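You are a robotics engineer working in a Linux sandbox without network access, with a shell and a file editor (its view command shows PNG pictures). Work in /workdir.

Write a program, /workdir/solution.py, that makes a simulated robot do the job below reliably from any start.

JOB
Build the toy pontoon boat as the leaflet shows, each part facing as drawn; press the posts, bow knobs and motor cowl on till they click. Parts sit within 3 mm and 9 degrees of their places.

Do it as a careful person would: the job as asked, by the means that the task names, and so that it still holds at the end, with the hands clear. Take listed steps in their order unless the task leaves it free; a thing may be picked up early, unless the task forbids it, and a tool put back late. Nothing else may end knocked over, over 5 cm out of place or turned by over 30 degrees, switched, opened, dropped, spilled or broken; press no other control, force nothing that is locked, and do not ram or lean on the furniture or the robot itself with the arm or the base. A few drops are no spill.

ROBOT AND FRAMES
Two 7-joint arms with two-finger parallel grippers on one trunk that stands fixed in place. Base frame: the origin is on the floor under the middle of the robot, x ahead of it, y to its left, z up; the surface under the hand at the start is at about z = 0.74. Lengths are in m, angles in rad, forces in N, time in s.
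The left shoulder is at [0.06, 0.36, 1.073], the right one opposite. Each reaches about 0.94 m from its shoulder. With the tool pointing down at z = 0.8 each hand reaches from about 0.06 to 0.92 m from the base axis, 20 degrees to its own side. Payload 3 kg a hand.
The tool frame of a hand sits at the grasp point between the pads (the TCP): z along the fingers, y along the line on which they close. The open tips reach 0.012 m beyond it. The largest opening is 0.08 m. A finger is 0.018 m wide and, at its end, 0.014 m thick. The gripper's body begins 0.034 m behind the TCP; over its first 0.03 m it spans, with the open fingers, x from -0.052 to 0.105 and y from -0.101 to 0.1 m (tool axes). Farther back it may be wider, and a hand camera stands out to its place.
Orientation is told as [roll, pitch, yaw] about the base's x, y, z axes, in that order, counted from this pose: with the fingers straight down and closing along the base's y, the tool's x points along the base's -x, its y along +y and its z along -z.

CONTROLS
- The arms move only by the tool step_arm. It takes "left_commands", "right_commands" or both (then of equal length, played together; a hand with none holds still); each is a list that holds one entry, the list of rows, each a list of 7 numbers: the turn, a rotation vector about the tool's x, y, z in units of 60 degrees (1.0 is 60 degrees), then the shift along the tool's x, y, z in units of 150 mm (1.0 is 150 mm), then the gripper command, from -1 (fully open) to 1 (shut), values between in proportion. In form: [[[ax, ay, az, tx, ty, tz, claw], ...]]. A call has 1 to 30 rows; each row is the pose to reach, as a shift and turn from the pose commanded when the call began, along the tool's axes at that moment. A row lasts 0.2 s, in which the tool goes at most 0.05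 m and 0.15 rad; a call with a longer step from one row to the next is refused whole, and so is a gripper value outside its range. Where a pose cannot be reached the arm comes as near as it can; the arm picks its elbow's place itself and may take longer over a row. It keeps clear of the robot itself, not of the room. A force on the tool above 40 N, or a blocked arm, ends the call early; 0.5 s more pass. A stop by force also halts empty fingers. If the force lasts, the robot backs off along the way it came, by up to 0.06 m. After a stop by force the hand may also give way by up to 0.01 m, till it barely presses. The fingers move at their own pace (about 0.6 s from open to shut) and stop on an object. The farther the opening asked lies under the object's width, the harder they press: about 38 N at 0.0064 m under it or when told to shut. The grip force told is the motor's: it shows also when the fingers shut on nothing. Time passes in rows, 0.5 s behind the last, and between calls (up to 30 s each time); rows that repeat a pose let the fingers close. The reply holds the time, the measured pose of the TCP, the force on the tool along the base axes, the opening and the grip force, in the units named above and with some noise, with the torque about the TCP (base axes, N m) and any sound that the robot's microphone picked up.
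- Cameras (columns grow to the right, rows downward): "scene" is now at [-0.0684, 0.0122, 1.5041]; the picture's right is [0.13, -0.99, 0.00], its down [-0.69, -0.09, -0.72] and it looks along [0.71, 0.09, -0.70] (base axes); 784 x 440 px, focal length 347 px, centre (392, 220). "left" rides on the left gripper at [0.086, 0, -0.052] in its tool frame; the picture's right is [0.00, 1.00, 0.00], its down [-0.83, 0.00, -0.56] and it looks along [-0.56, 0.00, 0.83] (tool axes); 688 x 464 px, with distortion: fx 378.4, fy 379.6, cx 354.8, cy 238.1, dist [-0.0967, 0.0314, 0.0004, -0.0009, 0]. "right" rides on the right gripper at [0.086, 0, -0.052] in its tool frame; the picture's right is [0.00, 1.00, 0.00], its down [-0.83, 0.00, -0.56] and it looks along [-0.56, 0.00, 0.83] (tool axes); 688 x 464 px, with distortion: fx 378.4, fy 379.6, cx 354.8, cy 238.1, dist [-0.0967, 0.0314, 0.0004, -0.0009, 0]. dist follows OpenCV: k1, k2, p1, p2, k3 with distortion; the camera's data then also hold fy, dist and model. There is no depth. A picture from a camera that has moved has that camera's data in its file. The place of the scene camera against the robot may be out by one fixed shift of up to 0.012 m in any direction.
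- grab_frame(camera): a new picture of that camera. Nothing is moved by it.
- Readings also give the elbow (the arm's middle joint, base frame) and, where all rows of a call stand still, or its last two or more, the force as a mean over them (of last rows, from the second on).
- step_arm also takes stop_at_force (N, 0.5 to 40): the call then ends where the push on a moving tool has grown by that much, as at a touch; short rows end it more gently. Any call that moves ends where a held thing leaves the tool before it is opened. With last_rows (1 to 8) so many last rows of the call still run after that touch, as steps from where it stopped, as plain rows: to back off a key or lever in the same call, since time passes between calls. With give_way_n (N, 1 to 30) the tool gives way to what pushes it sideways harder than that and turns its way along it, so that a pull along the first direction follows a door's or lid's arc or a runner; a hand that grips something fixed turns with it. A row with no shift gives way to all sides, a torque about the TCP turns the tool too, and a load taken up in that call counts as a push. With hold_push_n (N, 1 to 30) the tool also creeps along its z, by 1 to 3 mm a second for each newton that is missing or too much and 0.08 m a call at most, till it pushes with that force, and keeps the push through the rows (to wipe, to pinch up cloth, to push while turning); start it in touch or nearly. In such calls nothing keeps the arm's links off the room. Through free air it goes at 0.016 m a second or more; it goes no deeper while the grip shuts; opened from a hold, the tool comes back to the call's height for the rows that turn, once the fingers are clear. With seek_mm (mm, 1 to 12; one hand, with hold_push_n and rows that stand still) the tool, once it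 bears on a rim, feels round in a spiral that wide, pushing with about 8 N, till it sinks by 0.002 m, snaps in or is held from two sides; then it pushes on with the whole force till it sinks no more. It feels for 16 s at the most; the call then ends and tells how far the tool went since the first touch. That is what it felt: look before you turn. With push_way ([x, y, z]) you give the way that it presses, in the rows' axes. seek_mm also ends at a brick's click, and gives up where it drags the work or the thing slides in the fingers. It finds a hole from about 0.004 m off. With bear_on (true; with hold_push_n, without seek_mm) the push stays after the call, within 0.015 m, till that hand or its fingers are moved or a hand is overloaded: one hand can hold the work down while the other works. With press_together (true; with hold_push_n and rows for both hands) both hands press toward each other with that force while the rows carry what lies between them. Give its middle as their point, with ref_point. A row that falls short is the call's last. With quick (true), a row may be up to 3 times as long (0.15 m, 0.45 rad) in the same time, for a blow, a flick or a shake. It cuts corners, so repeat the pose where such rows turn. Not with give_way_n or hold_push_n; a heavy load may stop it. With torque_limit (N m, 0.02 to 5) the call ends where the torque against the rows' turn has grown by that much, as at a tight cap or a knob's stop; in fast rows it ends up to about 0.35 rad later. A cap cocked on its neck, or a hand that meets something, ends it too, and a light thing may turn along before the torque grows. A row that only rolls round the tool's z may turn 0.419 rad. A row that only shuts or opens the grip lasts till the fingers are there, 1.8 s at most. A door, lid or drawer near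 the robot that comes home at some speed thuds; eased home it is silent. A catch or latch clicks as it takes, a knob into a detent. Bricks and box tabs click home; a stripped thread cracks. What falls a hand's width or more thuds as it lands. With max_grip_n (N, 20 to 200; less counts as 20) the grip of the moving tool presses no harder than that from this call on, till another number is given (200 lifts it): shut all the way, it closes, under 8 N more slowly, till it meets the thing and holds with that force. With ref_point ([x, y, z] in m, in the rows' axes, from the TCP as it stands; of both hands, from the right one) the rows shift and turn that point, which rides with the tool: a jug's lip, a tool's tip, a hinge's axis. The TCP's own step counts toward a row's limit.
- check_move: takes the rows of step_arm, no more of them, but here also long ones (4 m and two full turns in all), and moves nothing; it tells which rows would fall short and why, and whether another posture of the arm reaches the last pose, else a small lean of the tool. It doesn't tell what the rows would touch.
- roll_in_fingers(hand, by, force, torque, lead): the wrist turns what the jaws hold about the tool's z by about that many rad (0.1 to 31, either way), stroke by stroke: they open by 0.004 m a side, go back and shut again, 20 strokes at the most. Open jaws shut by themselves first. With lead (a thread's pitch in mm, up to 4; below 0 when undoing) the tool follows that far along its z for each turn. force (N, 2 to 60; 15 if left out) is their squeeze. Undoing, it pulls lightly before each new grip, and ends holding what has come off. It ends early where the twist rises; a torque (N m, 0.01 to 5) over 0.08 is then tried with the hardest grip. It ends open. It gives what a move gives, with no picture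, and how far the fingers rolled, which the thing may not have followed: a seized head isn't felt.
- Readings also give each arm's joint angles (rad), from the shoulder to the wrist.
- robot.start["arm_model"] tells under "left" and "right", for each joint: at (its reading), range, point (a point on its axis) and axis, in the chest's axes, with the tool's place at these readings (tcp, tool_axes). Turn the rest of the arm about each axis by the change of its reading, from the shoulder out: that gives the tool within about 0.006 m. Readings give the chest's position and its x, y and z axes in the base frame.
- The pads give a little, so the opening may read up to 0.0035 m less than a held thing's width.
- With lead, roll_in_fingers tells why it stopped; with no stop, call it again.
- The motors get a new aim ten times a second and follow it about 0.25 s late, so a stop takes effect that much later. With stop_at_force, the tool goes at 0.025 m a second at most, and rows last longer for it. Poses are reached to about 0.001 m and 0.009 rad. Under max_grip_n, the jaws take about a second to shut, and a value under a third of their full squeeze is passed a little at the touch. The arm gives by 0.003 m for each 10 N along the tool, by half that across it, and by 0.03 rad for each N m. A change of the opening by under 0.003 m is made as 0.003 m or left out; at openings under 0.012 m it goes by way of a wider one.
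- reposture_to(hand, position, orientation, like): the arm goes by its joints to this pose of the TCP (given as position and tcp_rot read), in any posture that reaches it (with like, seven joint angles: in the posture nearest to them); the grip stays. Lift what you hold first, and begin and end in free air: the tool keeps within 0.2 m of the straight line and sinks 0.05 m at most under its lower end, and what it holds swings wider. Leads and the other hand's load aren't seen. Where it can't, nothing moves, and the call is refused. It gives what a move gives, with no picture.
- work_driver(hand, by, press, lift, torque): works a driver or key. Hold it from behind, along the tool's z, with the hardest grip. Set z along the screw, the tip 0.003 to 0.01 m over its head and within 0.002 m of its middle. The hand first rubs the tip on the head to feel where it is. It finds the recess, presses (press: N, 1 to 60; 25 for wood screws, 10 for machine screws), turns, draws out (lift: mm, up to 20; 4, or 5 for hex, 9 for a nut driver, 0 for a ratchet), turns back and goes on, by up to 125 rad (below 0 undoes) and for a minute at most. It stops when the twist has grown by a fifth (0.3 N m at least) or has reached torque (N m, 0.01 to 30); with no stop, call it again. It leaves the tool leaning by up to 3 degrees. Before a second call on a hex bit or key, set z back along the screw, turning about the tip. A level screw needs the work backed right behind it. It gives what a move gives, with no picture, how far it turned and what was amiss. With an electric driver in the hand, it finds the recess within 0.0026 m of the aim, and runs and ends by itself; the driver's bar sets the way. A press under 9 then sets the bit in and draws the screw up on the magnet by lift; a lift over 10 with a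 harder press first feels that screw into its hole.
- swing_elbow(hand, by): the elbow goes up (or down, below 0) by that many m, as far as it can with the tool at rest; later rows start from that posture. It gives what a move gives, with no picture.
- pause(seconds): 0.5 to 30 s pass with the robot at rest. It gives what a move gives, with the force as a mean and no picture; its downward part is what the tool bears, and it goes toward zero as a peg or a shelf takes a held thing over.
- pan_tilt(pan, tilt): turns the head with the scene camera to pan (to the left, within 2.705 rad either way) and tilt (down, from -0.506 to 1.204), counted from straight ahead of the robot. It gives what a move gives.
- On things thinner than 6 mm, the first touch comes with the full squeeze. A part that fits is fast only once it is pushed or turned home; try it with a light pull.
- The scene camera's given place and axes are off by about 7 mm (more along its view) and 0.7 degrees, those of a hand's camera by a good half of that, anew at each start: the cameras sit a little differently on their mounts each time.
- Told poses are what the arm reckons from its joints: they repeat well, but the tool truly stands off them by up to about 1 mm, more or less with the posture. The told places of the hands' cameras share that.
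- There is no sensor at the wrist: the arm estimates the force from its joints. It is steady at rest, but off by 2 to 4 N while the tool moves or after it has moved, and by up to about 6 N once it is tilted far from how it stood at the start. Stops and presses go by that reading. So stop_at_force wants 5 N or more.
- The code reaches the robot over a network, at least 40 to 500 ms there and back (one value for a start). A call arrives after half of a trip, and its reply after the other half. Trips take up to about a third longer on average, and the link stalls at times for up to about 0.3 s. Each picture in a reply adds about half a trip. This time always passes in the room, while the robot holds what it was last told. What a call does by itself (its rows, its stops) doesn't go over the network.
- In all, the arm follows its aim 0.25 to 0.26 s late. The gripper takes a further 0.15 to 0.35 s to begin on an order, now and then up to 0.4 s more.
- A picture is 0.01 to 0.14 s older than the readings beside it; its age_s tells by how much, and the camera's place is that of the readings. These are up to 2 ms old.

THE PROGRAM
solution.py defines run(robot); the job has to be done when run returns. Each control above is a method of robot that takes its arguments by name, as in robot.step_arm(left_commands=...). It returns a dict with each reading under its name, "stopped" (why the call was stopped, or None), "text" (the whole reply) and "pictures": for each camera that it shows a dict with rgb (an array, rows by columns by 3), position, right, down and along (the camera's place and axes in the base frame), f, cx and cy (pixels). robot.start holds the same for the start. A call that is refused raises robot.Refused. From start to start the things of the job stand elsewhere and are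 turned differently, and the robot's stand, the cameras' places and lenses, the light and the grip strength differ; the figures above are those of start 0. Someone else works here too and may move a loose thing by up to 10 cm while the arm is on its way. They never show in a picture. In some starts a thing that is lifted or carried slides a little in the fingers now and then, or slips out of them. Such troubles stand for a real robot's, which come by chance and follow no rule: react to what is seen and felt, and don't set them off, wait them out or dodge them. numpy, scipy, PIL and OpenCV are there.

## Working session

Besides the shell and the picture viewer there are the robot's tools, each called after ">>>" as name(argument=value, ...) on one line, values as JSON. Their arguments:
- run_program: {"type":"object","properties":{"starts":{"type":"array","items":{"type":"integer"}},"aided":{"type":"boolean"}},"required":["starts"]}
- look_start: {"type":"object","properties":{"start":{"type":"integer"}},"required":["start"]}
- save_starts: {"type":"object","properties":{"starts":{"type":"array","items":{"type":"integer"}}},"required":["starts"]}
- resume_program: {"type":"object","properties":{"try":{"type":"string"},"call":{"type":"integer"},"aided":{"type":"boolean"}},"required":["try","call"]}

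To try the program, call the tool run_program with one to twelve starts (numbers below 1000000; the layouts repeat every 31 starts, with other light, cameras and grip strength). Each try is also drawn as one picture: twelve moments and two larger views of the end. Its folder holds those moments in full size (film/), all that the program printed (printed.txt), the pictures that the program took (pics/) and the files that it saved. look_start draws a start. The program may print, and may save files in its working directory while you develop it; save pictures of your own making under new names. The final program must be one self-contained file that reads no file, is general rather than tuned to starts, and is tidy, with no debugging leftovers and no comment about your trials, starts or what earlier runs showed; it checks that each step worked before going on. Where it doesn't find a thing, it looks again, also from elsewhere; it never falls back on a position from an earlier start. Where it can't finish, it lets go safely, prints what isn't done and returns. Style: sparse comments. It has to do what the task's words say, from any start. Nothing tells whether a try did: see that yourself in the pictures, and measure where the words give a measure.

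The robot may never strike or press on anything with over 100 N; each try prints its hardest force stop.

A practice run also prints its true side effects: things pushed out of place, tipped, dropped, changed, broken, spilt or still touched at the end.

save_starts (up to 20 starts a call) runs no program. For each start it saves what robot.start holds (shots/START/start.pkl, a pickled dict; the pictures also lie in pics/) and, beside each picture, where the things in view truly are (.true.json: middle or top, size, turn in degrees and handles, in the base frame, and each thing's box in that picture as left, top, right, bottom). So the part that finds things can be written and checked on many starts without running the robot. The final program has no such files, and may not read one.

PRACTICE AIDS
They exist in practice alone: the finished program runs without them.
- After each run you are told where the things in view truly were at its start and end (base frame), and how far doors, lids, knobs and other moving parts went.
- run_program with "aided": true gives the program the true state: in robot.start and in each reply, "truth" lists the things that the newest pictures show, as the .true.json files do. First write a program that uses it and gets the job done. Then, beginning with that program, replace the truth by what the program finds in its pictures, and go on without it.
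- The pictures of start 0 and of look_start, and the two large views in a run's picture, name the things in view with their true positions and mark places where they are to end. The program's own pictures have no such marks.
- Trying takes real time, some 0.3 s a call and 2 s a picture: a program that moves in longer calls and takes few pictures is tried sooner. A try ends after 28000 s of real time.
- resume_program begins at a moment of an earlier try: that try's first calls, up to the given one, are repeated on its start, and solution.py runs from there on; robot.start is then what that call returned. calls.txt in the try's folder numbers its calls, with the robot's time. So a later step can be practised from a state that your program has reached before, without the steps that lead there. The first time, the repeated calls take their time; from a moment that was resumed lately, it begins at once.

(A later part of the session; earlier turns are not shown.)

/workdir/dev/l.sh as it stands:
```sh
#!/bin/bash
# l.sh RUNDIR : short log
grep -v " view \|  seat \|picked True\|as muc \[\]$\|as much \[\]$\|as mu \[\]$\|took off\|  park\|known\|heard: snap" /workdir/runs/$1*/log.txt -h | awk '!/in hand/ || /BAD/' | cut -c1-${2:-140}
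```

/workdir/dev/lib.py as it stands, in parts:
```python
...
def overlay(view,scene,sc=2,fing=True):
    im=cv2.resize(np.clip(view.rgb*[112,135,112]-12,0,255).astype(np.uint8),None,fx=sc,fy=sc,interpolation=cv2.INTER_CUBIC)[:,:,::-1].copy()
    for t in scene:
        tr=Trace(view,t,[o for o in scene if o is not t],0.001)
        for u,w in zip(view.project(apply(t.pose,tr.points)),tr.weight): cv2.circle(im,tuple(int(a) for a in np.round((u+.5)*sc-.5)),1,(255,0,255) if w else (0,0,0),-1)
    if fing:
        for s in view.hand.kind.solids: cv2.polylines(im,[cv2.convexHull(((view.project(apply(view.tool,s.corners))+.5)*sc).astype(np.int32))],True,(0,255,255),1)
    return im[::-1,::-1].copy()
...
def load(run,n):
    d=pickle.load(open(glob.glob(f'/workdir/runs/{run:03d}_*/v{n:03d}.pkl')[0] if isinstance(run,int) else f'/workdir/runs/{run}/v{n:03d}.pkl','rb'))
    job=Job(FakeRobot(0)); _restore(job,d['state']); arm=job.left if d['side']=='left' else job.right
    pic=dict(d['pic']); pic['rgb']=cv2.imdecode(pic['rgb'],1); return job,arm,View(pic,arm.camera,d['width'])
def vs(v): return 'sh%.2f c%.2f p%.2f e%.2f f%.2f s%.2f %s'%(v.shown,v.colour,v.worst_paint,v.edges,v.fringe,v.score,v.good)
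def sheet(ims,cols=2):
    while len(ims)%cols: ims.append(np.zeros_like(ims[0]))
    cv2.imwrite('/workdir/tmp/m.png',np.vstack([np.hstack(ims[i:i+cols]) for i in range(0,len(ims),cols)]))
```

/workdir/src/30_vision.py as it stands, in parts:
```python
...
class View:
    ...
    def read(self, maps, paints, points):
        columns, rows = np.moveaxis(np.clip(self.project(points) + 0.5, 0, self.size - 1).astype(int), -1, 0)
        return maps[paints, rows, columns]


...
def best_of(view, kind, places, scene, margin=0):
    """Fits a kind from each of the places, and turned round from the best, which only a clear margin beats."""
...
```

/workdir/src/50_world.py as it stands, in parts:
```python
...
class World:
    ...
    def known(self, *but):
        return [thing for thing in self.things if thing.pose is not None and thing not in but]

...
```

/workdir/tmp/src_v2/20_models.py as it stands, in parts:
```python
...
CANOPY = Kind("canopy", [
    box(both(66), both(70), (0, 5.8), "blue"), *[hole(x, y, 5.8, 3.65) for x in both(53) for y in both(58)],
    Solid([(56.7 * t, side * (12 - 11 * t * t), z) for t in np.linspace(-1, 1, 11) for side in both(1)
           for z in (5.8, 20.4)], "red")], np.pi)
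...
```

```bash
cd /workdir; dev/l.sh 015_start9 | tail -42; echo ------; dev/l.sh 015_start1 | grep -v "check True\|push 10 N to -\?[0-2]\." | head -90
```

```text
[29] pick canopy left at [603. 292. 740.] yaw 176 cost 6.80 lean 0 open 40 grip [ 0.  0. 20.] to [605. 760. 740.] 90
[51] pick hull left at [816. 141. 740.] yaw -105 cost 1.57 lean 0 open 34 grip [ -7. -12.  38.] to [700. 270. 740.] -5
[69] STEP 0 middle plank
[69] pick middle plank left at [703. 409. 740.] yaw 180 cost 1.47 lean 0 open 62 grip [50. -0. 15.] to [700. 270. 778.] -5
[72]    picked False w 61.9 [ 1.7  1.4 -0.9]
[72] pick middle plank left at [703. 409. 740.] yaw -0 cost 1.43 lean 0 open 62 grip [-50.   0.  15.] to [700. 270. 778.] -5
[92]    push 10 N to -0.1 False
[96]    check True [ 0.41 -0.03  0.27] [-0.07 -0.1   0.18] sh0.97 c0.93 p0.32 e0.95 f0.53
[96] STEP 1 red edged plank
[96] pick red edged plank left at [765. 614. 740.] yaw -19 cost 0.00 lean 0 open 65 grip [ 0.  0. 15.] to [705. 320. 785.] -5
[108]     step_arm stopped in row 4 (left hand): the held thing left the tool; the comman []
[109] TROUBLE the red edged plank has shifted in the fingers
[110] TROUBLE the red edged plank has slipped out
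[110] STEP 1 red edged plank
[110] HUNT red edged plank
[132]    hunted False [780. 605. 814.] [-0.  0.  1.]
[132] TROUBLE the red edged plank is nowhere to be seen
[132] STEP 1 red edged plank
[132] HUNT red edged plank
[155]    hunted False [780. 605. 814.] [-0.  0.  1.]
[155] TROUBLE the red edged plank is nowhere to be seen
[155] STEP 1 red edged plank
[155] HUNT red edged plank
[178]    hunted False [780. 605. 814.] [-0.  0.  1.]
[178] TROUBLE the red edged plank is nowhere to be seen
[178] STEP 1 red edged plank
[178] HUNT red edged plank
[202]    hunted False [780. 605. 814.] [-0.  0.  1.]
[202] TROUBLE the red edged plank is nowhere to be seen
------
[29] pick canopy left at [604. 251. 740.] yaw 173 cost 4.47 lean 0 open 40 grip [ 0.  0. 20.] to [605. 740. 740.] -90
[51] pick hull left at [810. 151. 740.] yaw -78 cost 0.98 lean 0 open 34 grip [-7.  0. 38.] to [705. 235. 740.] -10
[69] STEP 0 middle plank
[69] pick middle plank left at [716. 391. 740.] yaw 0 cost 1.13 lean 0 open 65 grip [50.  0. 15.] to [705. 235. 778.] -10
[94] STEP 1 red edged plank
[94] pick red edged plank left at [778. 592. 740.] yaw -2 cost 0.00 lean 0 open 65 grip [ 0.  0. 15.] to [713. 284. 785.] -10
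[117] STEP 2 green edged plank
[117] pick green edged plank left at [716. 484. 740.] yaw -1 cost 0.00 lean 0 open 65 grip [15.  0. 15.] to [696. 186. 785.] -10
[137]    push 10 N to 10.4 False
[150] STEP 3 cooler
[150] pick cooler right at [ 802. -183.  740.] yaw 92 cost 2.15 lean 0 open 39 grip [ 0.  0. 19.] to [ 560. -225.  740.] 180
[171] pick cooler left at [ 560. -225.  740.] yaw 180 cost 0.03 lean 0 open 49 grip [ 0.  0. 19.] to [626. 249. 787.] 170
[197] STEP 4 toy table
[197] pick toy table left at [723. -65. 740.] yaw 0 cost 0.35 lean 10 open 47 grip [ 0.    0.   29.38] to [762. 224. 788.] -10
[220] STEP 5 bench
[220] pick bench left at [ 641. -101.  740.] yaw -100 cost 0.00 lean 0 open 24 grip [ 0.  12.5 31. ] to [654. 296. 787.] -10
[241]    push 10 N to 7.5 False
[253] STEP 6 bench
[253] pick bench right at [ 774. -114.  740.] yaw -92 cost 1.70 lean 0 open 25 grip [ 0.  12.5 31. ] to [735.  -5. 740.] -120
[272] pick bench left at [735.  -5. 740.] yaw -120 cost 0.32 lean 0 open 25 grip [ 0.  12.5 31. ] to [771. 275. 787.] -10
[298] STEP 7 bench
[298] pick bench right at [883. -83. 740.] yaw -103 cost 5.60 lean 40 open 80 grip [ 0.    0.   17.98] to [ 575. -215.  740.] 0
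[322] pick bench left at [ 575. -215.  740.] yaw 0 cost 0.00 lean 0 open 25 grip [ 0.  12.5 31. ] to [753. 173. 787.] 170
[350] STEP 8 helm chair
[350] pick helm chair left at [ 707. -137.  740.] yaw -90 cost 0.81 lean 10 open 23 grip [-8.5   0.   36.38] to [618. 201. 787.] -10
[374] STEP 9 helm console
[374] pick helm console right at [ 906. -212.  740.] yaw -85 cost 4.07 lean 30 open 41 grip [-1.5   0.   29.89] to [750.  25. 740.] -90
[394] pick helm console left at [750.  25. 740.] yaw -90 cost 0.11 lean 0 open 48 grip [ 0.  0. 25.] to [662. 192. 787.] -10
[420] STEP 10 outboard
[420] pick outboard right at [ 749. -245.  740.] yaw -66 cost 1.09 lean 0 open 46 grip [ 0.  0. 43.] to [740.   5. 740.] 120
[442] pick outboard left at [740.   5. 740.] yaw 120 cost 0.06 lean 0 open 46 grip [ 0.  0. 43.] to [544. 262. 752.] -10
[467] STEP 11 green bow knob
[467] pick green bow knob left at [ 551. -133.  740.] yaw 15 cost 0.03 lean 0 open 31 grip [ 0.  0. 16.] to [805. 155. 788.] -10
[491]    push 26 N to 0.2 True
[494] STEP 12 red bow knob
[494] pick red bow knob right at [ 714. -184.  740.] yaw -1 cost 0.63 lean 0 open 31 grip [ 0.  0. 16.] to [ 570. -190.  740.] 0
[513] pick red bow knob left at [ 570. -190.  740.] yaw 0 cost 0.03 lean 0 open 31 grip [ 0.  0. 16.] to [825. 272. 787.] -10
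[535]    push 26 N to -4.2 True
[538] STEP 13 motor cowl
[538] pick motor cowl right at [ 730. -301.  740.] yaw -11 cost 0.60 lean 0 open 47 grip [ 0.  0. 16.] to [ 575. -160.  740.] 30
[557] pick motor cowl left at [ 575. -160.  740.] yaw 30 cost 0.00 lean 0 open 47 grip [ 0.  0. 16.] to [544. 263. 799.] -10
[579]    push 26 N to -0.1 True
[582] STEP 14 post
[582] pick post left at [643. 100. 748.] yaw 67 cost 0.02 lean 0 open 29 grip [ 0.  0. 65.] to [583. 196. 787.] 20
[603]    push 26 N to -1.9 True
[606] STEP 15 post
[606] pick post left at [625.  56. 748.] yaw 67 cost 0.02 lean 0 open 29 grip [ 0.  0. 65.] to [603. 310. 787.] 50
[625]    push 26 N to -2.5 True
[628] STEP 16 post
[628] pick post left at [607.  15. 748.] yaw 68 cost 0.02 lean 0 open 29 grip [ 0.  0. 65.] to [688. 178. 788.] 20
[648]    push 26 N to -0.3 True
[651] STEP 17 post
[651] pick post left at [590. -27. 748.] yaw 68 cost 0.04 lean 0 open 29 grip [ 0.  0. 65.] to [708. 292. 787.] -10
[674]    push 26 N to -1.0 True
[677] STEP 18 canopy
[677] pick canopy left at [605. 740. 740.] yaw -90 cost 0.00 lean 0 open 40 grip [ 0.  0. 20.] to [646. 244. 863.] -10
[684]    picked False w 40.0 [ 0.  -0.6 -2.9]
[684] HUNT canopy
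[686]    hunted True [606. 740. 750.] [0. 0. 1.]
[686] pick canopy left at [606. 740. 740.] yaw 90 cost 0.00 lean 0 open 40 grip [ 0.  0. 20.] to [646. 244. 863.] -10
[692]    picked False w 40.0 [-0.5  1.5 -0.3]
[692] HUNT canopy
[694]    hunted True [606. 740. 750.] [0. 0. 1.]
[694] pick canopy left at [606. 740. 740.] yaw 90 cost 0.00 lean 0 open 40 grip [ 0.  0. 20.] to [646. 244. 863.] -10
[702]    picked False w 40.0 [ 1.4  1.8 -1. ]
[702] HUNT canopy
[704]    hunted True [606. 740. 750.] [0. 0. 1.]
[704] pick canopy left at [606. 740. 740.] yaw 90 cost 0.00 lean 0 open 40 grip [ 0.  0. 20.] to [646. 244. 863.] -10
[712]    picked False w 40.0 [-1.   1.  -1.3]
[712] HUNT canopy
[714]    hunted True [606. 740. 750.] [0. 0. 1.]
[714] pick canopy left at [606. 740. 740.] yaw 90 cost 0.00 lean 0 open 40 grip [ 0.  0. 20.] to [646. 244. 863.] -10
[722]    picked False w 40.0 [ 0.6  0.4 -2.4]
[722] HUNT canopy
[724]    hunted True [605. 740. 750.] [0. 0. 1.]
[724] pick canopy left at [605. 740. 740.] yaw 90 cost 0.00 lean 0 open 40 grip [ 0.  0. 20.] to [646. 244. 863.] -10
[732]    picked False w 40.0 [-1.1 -0.4 -0.7]
[732] HUNT canopy
[734]    hunted True [605. 740. 750.] [0. 0. 1.]
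[734] pick canopy left at [605. 740. 740.] yaw 90 cost 0.00 lean 0 open 40 grip [ 0.  0. 20.] to [646. 244. 863.] -10
[741]    picked False w 40.0 [-0.4  0.4 -0.5]
[741] HUNT canopy
[743]    hunted True [606. 740. 750.] [0. 0. 1.]
[743] pick canopy left at [606. 740. 740.] yaw 90 cost 0.00 lean 0 open 40 grip [ 0.  0. 20.] to [646. 244. 863.] -10
[751]    picked False w 40.0 [-0.8  1.1 -0.2]
[751] HUNT canopy
[753]    hunted True [606. 740. 750.] [0. 0. 1.]
[753] pick canopy left at [606. 740. 740.] yaw 90 cost 0.00 lean 0 open 40 grip [ 0.  0. 20.] to [646. 244. 863.] -10
[761]    picked False w 40.0 [-1.4  0.6 -1.2]
[761] HUNT canopy
```

```bash
cd /workdir && grep "^\[\(679\|682\|686\|688\|69[01]\)\] view" runs/015_start1/log.txt | cut -c1-110; sed -n '/STEP 1 red/,/\[116\]/p' runs/015_start9/log.txt | cut -c1-130 | head -24; dev/l.sh 015_start3 | grep -v "check True\|push 10 N to -\?[0-2]\.\|STEP\|\] pick "
```

```text
[686] view 130 left [605.  739.4 986.6] q [-1.12  0.51  0.6   1.68 -0.32  1.05 -0.41] w 80.0 cpu 107
[688] view 131 left [606.3 739.6 850.2] q [-0.83  0.65  0.25  1.75 -0.21  0.77  1.1 ] w 40.0 cpu 107
[691] view 132 left [605.5 740.5 794.7] q [-0.82  0.76  0.23  1.73 -0.25  0.68  1.12] w 40.0 cpu 107
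[96] STEP 1 red edged plank
[96] pick red edged plank left at [765. 614. 740.] yaw -19 cost 0.00 lean 0 open 65 grip [ 0.  0. 15.] to [705. 320. 785.] -5
[98] view 26 left [766.  614.3 845.7] q [-0.59  0.95  0.36  1.26 -0.35  1.   -0.5 ] w 64.5 cpu 33
[101] view 27 left [764.8 614.2 789.7] q [-0.58  1.04  0.34  1.23 -0.36  0.93 -0.51] w 64.5 cpu 34
[104]    took off by [-0.03  0.    0.05] z 740.4
[105]    picked True w 48.6 [-0.8  0.7 -2.5]
[107] view 28 left [705.  319.9 839.8] q [-0.3   0.65  0.39  1.82 -0.36  0.74  0.21] w 48.6 cpu 34
[107]    in hand moved [0.34 0.31 0.21] [-0.09  0.08 -0.13] sh0.51 c0.89 p0.85 e0.98 f1.00
[107]    seat [704.7  319.41 777.75] -4.77 local [-0.01 -0.1 ] sh0.31 c0.97 p0.92 e0.96 f0.98
[108]     step_arm stopped in row 4 (left hand): the held thing left the tool; the comman []
[109] view 29 left [704.8 318.7 815. ] q [-0.29  0.7   0.38  1.82 -0.37  0.69  0.21] w 38.6 cpu 35
[109] TROUBLE the red edged plank has shifted in the fingers
[110] TROUBLE the red edged plank has slipped out
[110] STEP 1 red edged plank
[110] HUNT red edged plank
[112] view 30 left [ 779.6  605.  1022.6] q [-0.51  0.8   0.31  1.03 -0.23  1.35 -0.24] w 80.0 cpu 37
[114] view 31 left [ 780.2  604.7 1022.4] q [-0.37  0.77  0.07  1.04 -0.05  1.32  1.44] w 80.0 cpu 38
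[117] view 32 left [ 780.4  605.5 1022.5] q [-0.75  0.9   0.77  1.03 -0.58  1.4  -3.24] w 80.0 cpu 41
[119] view 33 left [ 779.9  605.  1022.4] q [-0.65  0.85  0.58  1.02 -0.44  1.38 -1.9 ] w 80.0 cpu 42
[121] view 34 left [ 620.   149.3 1058.5] q [-0.34  0.03  0.72  2.19 -0.29  0.59  0.59] w 80.0 cpu 43
[123] view 35 left [ 598.7  520.4 1040.9] q [-0.59  0.13  0.33  1.98 -0.07  1.13 -0.24] w 80.0 cpu 45
[125] view 36 left [ 640.2  620.1 1020.9] q [-0.62  0.31  0.23  1.8  -0.08  1.04  1.03] w 80.0 cpu 50
[126]    park left [-0.73 -0.09  0.23  2.29  0.03  0.94 -0.51]
[126]    parked [-0.73 -0.09  0.23  2.29  0.03  0.94 -0.51] [0.5  0.6  1.03]
[29] HUNT post rack
[42]    hunted True [585.  81. 786.] [0. 0. 1.]
[121]     step_arm stopped in row 4 (left hand): the held thing left the tool; the comman []
[121] TROUBLE the red edged plank has slipped out
[121] HUNT red edged plank
[123]    hunted True [726. 584. 749.] [0. 0. 1.]
[185]     step_arm stopped in row 16 (right hand): the held thing left the tool; the comm []
[185] TROUBLE the cooler has slipped out
[185] HUNT cooler
[189]    hunted True [763.  34. 752.] [0. 0. 1.]
[309]    picked False w 80.0 [ 0.   1.9 -1.5]
[324]     step_arm stopped in row 11 (right hand): the held thing left the tool; the comm []
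[325] TROUBLE the bench has slipped out
[325] HUNT bench
[329]    hunted True [838.   2. 749.] [ 0.    0.55 -0.83]
[352]    picked False w 80.0 [ 1.8 -2.1  0.8]
[352] HUNT bench
[354]    hunted True [745.  65. 757.] [0.   1.   0.05]
[566]    push 26 N to -0.9 True
[591]    push 10 N to 7.4 False
[599]    push 26 N to -0.7 True
[645]    push 26 N to -1.6 True
[671]    push 26 N to -1.4 True
[690]    push 26 N to -1.0 True
[716]    push 26 N to -0.4 True
```

```bash
cd /workdir && cat > tmp/a.py <<'E'
exec(open('/workdir/dev/lib.py').read())
ims=[]
for run,n in (('015_start1',132),('015_start9',29),('015_start9',34)):
    job,arm,v=load(run,n); ims.append(overlay(v,job.world.known(job.world.leaflet),0.9,False))
    if n==132:
        t=[t for t in job.world.things if t.kind is CANOPY][0]; p,vd=best_of(v,CANOPY,[t.pose],job.world.known(t),7); print(vs(vd),vd.fits)
sheet(ims,3)
E
timeout 100 python3 tmp/a.py; sed -n '/\[306\]/,/\[400\]/p' runs/015_start3/log.txt | grep -v "  seat\|took" | cut -c1-130 | head -50
```

```text
sh0.90 c0.89 p0.79 e0.84 f0.32 s1.89 False True
[306]    park left [-0.7  -0.09  0.2   2.29  0.02  0.94 -0.51]
[306]    parked [-0.7  -0.09  0.2   2.29  0.02  0.94 -0.51] [0.5  0.6  1.03]
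[308] view 70 right [ 841.5 -105.   847.9] q [ 0.24  1.02  0.13  1.18 -0.33  0.64  0.48] w 80.0 cpu 78
[309]    picked False w 80.0 [ 0.   1.9 -1.5]
[309] pick bench right at [ 853. -106.  740.] yaw -88 cost 3.84 lean 30 open 80 grip [-0.   -9.   17.89] to [725.  35. 740.] -90
[312] view 71 right [ 844.6 -106.1  848. ] q [-0.03  1.06  0.48  1.25 -1.02  0.54 -2.26] w 80.0 cpu 79
[317] view 72 right [ 844.2 -107.3  793.3] q [ 0.01  1.16  0.43  1.19 -1.05  0.48 -2.23] w 80.0 cpu 80
[323]    picked True w 65.3 [-0.8  0.1 -1.6]
[324]     step_arm stopped in row 11 (right hand): the held thing left the tool; the comm []
[325] TROUBLE the bench has slipped out
[325] STEP 7 bench
[325] HUNT bench
[327]    park right [-0.78 -0.09  0.28  2.29  0.03  0.95 -0.53]
[327]    parked [-0.78 -0.09  0.28  2.29  0.03  0.95 -0.53] [ 0.5  -0.6   1.03]
[329] view 73 left [725.   34.1 929. ] q [ 0.15  0.81  0.44  1.3  -0.36  1.11  0.63] w 80.0 cpu 80
[329]    hunted True [838.   2. 749.] [ 0.    0.55 -0.83]
[329] pick bench left at [847.  -2. 763.] yaw -118 cost 6.71 lean 20 open 80 grip [ 0.   10.75 15.06] to [740.  55. 756.] 150
[331] view 74 left [831.1   5.8 846.9] q [ 0.2   1.2   0.44  0.92 -0.51  0.76  0.13] w 80.0 cpu 87
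[335] view 75 left [831.9   4.5 790.9] q [ 0.23  1.33  0.42  0.81 -0.5   0.72  0.1 ] w 80.0 cpu 88
[341]    picked True w 65.9 [ 0.  -3.6 -0.4]
[344] view 76 left [747.2  67.6 832.8] q [ 0.36  1.    0.28  1.23 -1.03  1.2  -1.04] w 65.9 cpu 90
[344]    in hand moved [ 3.7   0.09 -1.38] [ 0.21 11.81 -0.1 ] sh1.00 c0.91 p0.86 e0.94 f0.99
[346]     step_arm stopped in row 14 (left hand): the force on the tool changed by as muc []
[349] pick bench left at [740.  55. 756.] yaw 150 cost 4.93 lean 0 open 80 grip [ 0.  0. 15.] to [740.  55. 750.] 150
[351] view 77 left [747.3  68.9 846.7] q [-0.01  1.01  0.61  1.26 -0.59  1.05 -1.42] w 80.0 cpu 104
[352]    picked False w 80.0 [ 1.8 -2.1  0.8]
[352] HUNT bench
[354] view 78 left [748.2  69.7 930.1] q [ 0.18  0.81  0.32  1.25 -0.26  1.12  0.52] w 80.0 cpu 108
[354]    hunted True [745.  65. 757.] [0.   1.   0.05]
[354] pick bench left at [736.  50. 756.] yaw 150 cost 4.70 lean 0 open 80 grip [ 0.  0. 15.] to [740.  55. 750.] 150
[356] view 79 left [744.5  62.7 847.1] q [-0.01  1.01  0.62  1.26 -0.59  1.05 -1.4 ] w 80.0 cpu 120
[361] view 80 left [744.6  61.6 790.8] q [ 0.02  1.1   0.58  1.23 -0.62  0.98 -1.41] w 80.0 cpu 121
[367]    picked True w 65.9 [ 1.4 -2.2 -2.1]
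[369] view 81 left [744.6  63.6 826.4] q [ 0.44  1.04  0.23  1.19 -1.1   1.26 -0.99] w 65.9 cpu 125
[369]    in hand moved [-0.78  0.38  0.05] [-0.03 -0.08  0.01] sh0.87 c0.96 p0.96 e0.97 f1.00
[374] pick bench left at [740.  55. 740.] yaw 150 cost 0.00 lean 0 open 25 grip [ 0.  12.5 31. ] to [743. 198. 788.] 170
[376] view 82 left [733.2  43.7 860.9] q [ 0.14  0.92  0.43  1.29 -0.4   1.02  0.1 ] w 25.3 cpu 125
[381] view 83 left [733.6  45.2 805. ] q [ 0.15  1.01  0.4   1.28 -0.41  0.93  0.11] w 25.3 cpu 127
[386]    picked True w 8.3 [ 2.1 -1.8 -1.4]
[388] view 84 left [740.6 185.1 857.6] q [-0.04  0.77  0.36  1.55 -0.33  0.89  0.27] w 8.0 cpu 128
[388]    in hand moved [-0.09  0.17  4.37] [0.04 0.12 0.1 ] sh0.77 c0.96 p0.84 e0.97 f0.85
[390] view 85 left [740.4 186.4 861.8] q [-0.05  0.76  0.37  1.56 -0.32  0.88  0.26] w 8.0 cpu 129
[390]    in hand moved [-0.09  0.02  0.1 ] [-0.02  0.07 -0.04] sh0.77 c0.95 p0.84 e0.97 f0.88
[392] view 86 left [739.7 186.3 835.9] q [-0.04  0.8   0.35  1.55 -0.33  0.85  0.28] w 8.0 cpu 130
[392]    in hand moved [-0.05  0.01  0.05] [-0.01  0.06 -0.02] sh0.77 c0.94 p0.84 e0.97 f0.84
[397]    push 10 N to -0.7 False
[401] view 87 left [740.6 186.  892.8] q [-0.07  0.71  0.39  1.55 -0.32  0.94  0.26] w 16.0 cpu 130
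[401]    check True [ 0.14  0.2  -0.35] [-0.11  0.11  0.06] sh1.00 c0.92 p0.33 e0.97 f0.92
[401] STEP 8 helm chair
[401] pick helm chair right at [ 743. -216.  740.] yaw -118 cost 1.20 lean 0 open 23 grip [-8.5  0.  35. ] to [725.  -5. 740.] -90
```

View /workdir/tmp/m.png

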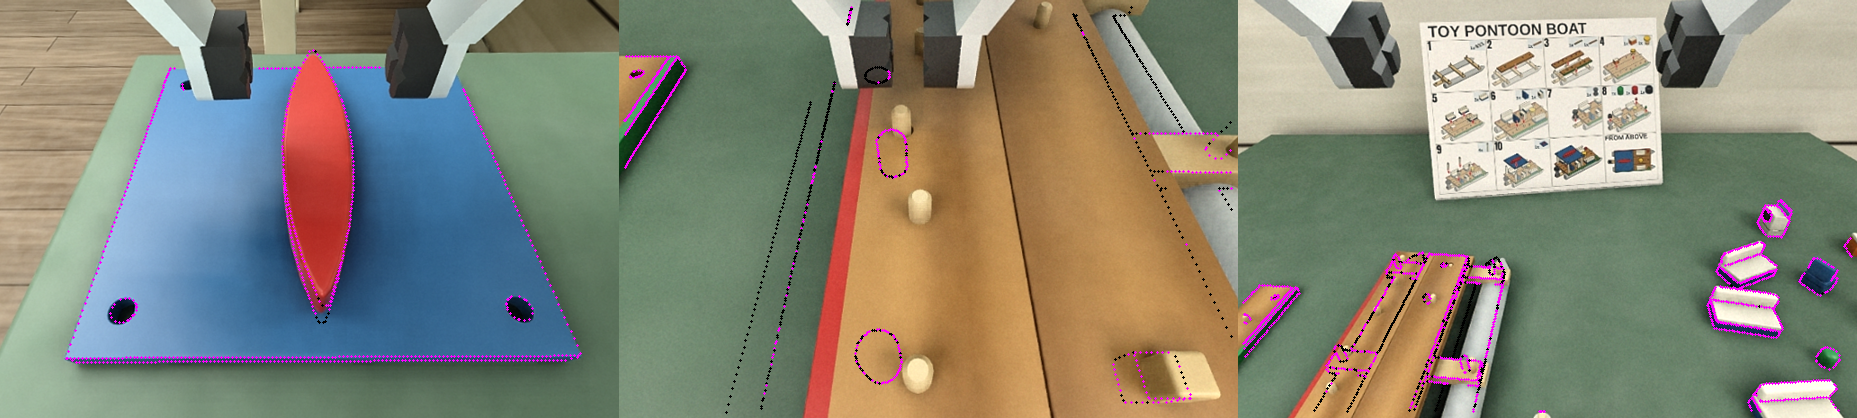

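```bash
cd /workdir && for d in runs/015_*; do echo $d; ls -l --time-style=full-iso $d/v001.pkl $d/log.txt $d/film.png | awk '{print $7,$9}'; done; for n in 105 106 107 108; do sed -n "${n}p" runs/015_start9/calls.txt; done; echo; sed -n '119,121p;182,185p;322,324p' runs/015_start3/calls.txt; for r in 015_start1 015_start3 015_start9; do echo $r; grep "in hand" runs/$r/log.txt | awk '{gsub(/[\[\]]/," "); if ($7>1.4 || $7<-1.4 || $5>1.4 || $5<-1.4) print}' | cut -c1-90; done
```

```text
runs/015_start1
00:00:00.000000000 runs/015_start1/film.png
19:11:45.859048463 runs/015_start1/log.txt
18:45:15.997234498 runs/015_start1/v001.pkl
runs/015_start3
00:00:00.000000000 runs/015_start3/film.png
19:06:09.854934056 runs/015_start3/log.txt
18:45:16.225825777 runs/015_start3/v001.pkl
runs/015_start9
00:00:00.000000000 runs/015_start9/film.png
18:52:15.768167853 runs/015_start9/log.txt
18:45:16.021759497 runs/015_start9/v001.pkl
105 208.3 s step_arm
106 212.1 s step_arm
107 212.4 s grab_frame
108 214.7 s step_arm

119 266.9 s step_arm
120 268.4 s step_arm
121 270.2 s step_arm
182 379.1 s step_arm
183 380.6 s step_arm
184 382.1 s step_arm
185 386.1 s step_arm
322 643.7 s step_arm
323 645.2 s step_arm
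324 648.2 s step_arm
015_start1
 317     in hand moved  -1.58 -0.09  1.54   -0.13 -0.4   0.19  sh0.79 c0.91 p0.86 e0.90 f0
015_start3
 249     in hand moved  -0.38  0.32  1.74   -0.05 -0.1  -0.1   sh0.71 c0.96 p0.74 e0.98 f0
 293     in hand moved  0.17 0.32 3.59    0.06  0.22 -0.05  sh0.75 c0.95 p0.81 e0.97 f0.85
 344     in hand moved   3.7   0.09 -1.38    0.21 11.81 -0.1   sh1.00 c0.91 p0.86 e0.94 f0
 388     in hand moved  -0.09  0.17  4.37   0.04 0.12 0.1   sh0.77 c0.96 p0.84 e0.97 f0.85
015_start9
```

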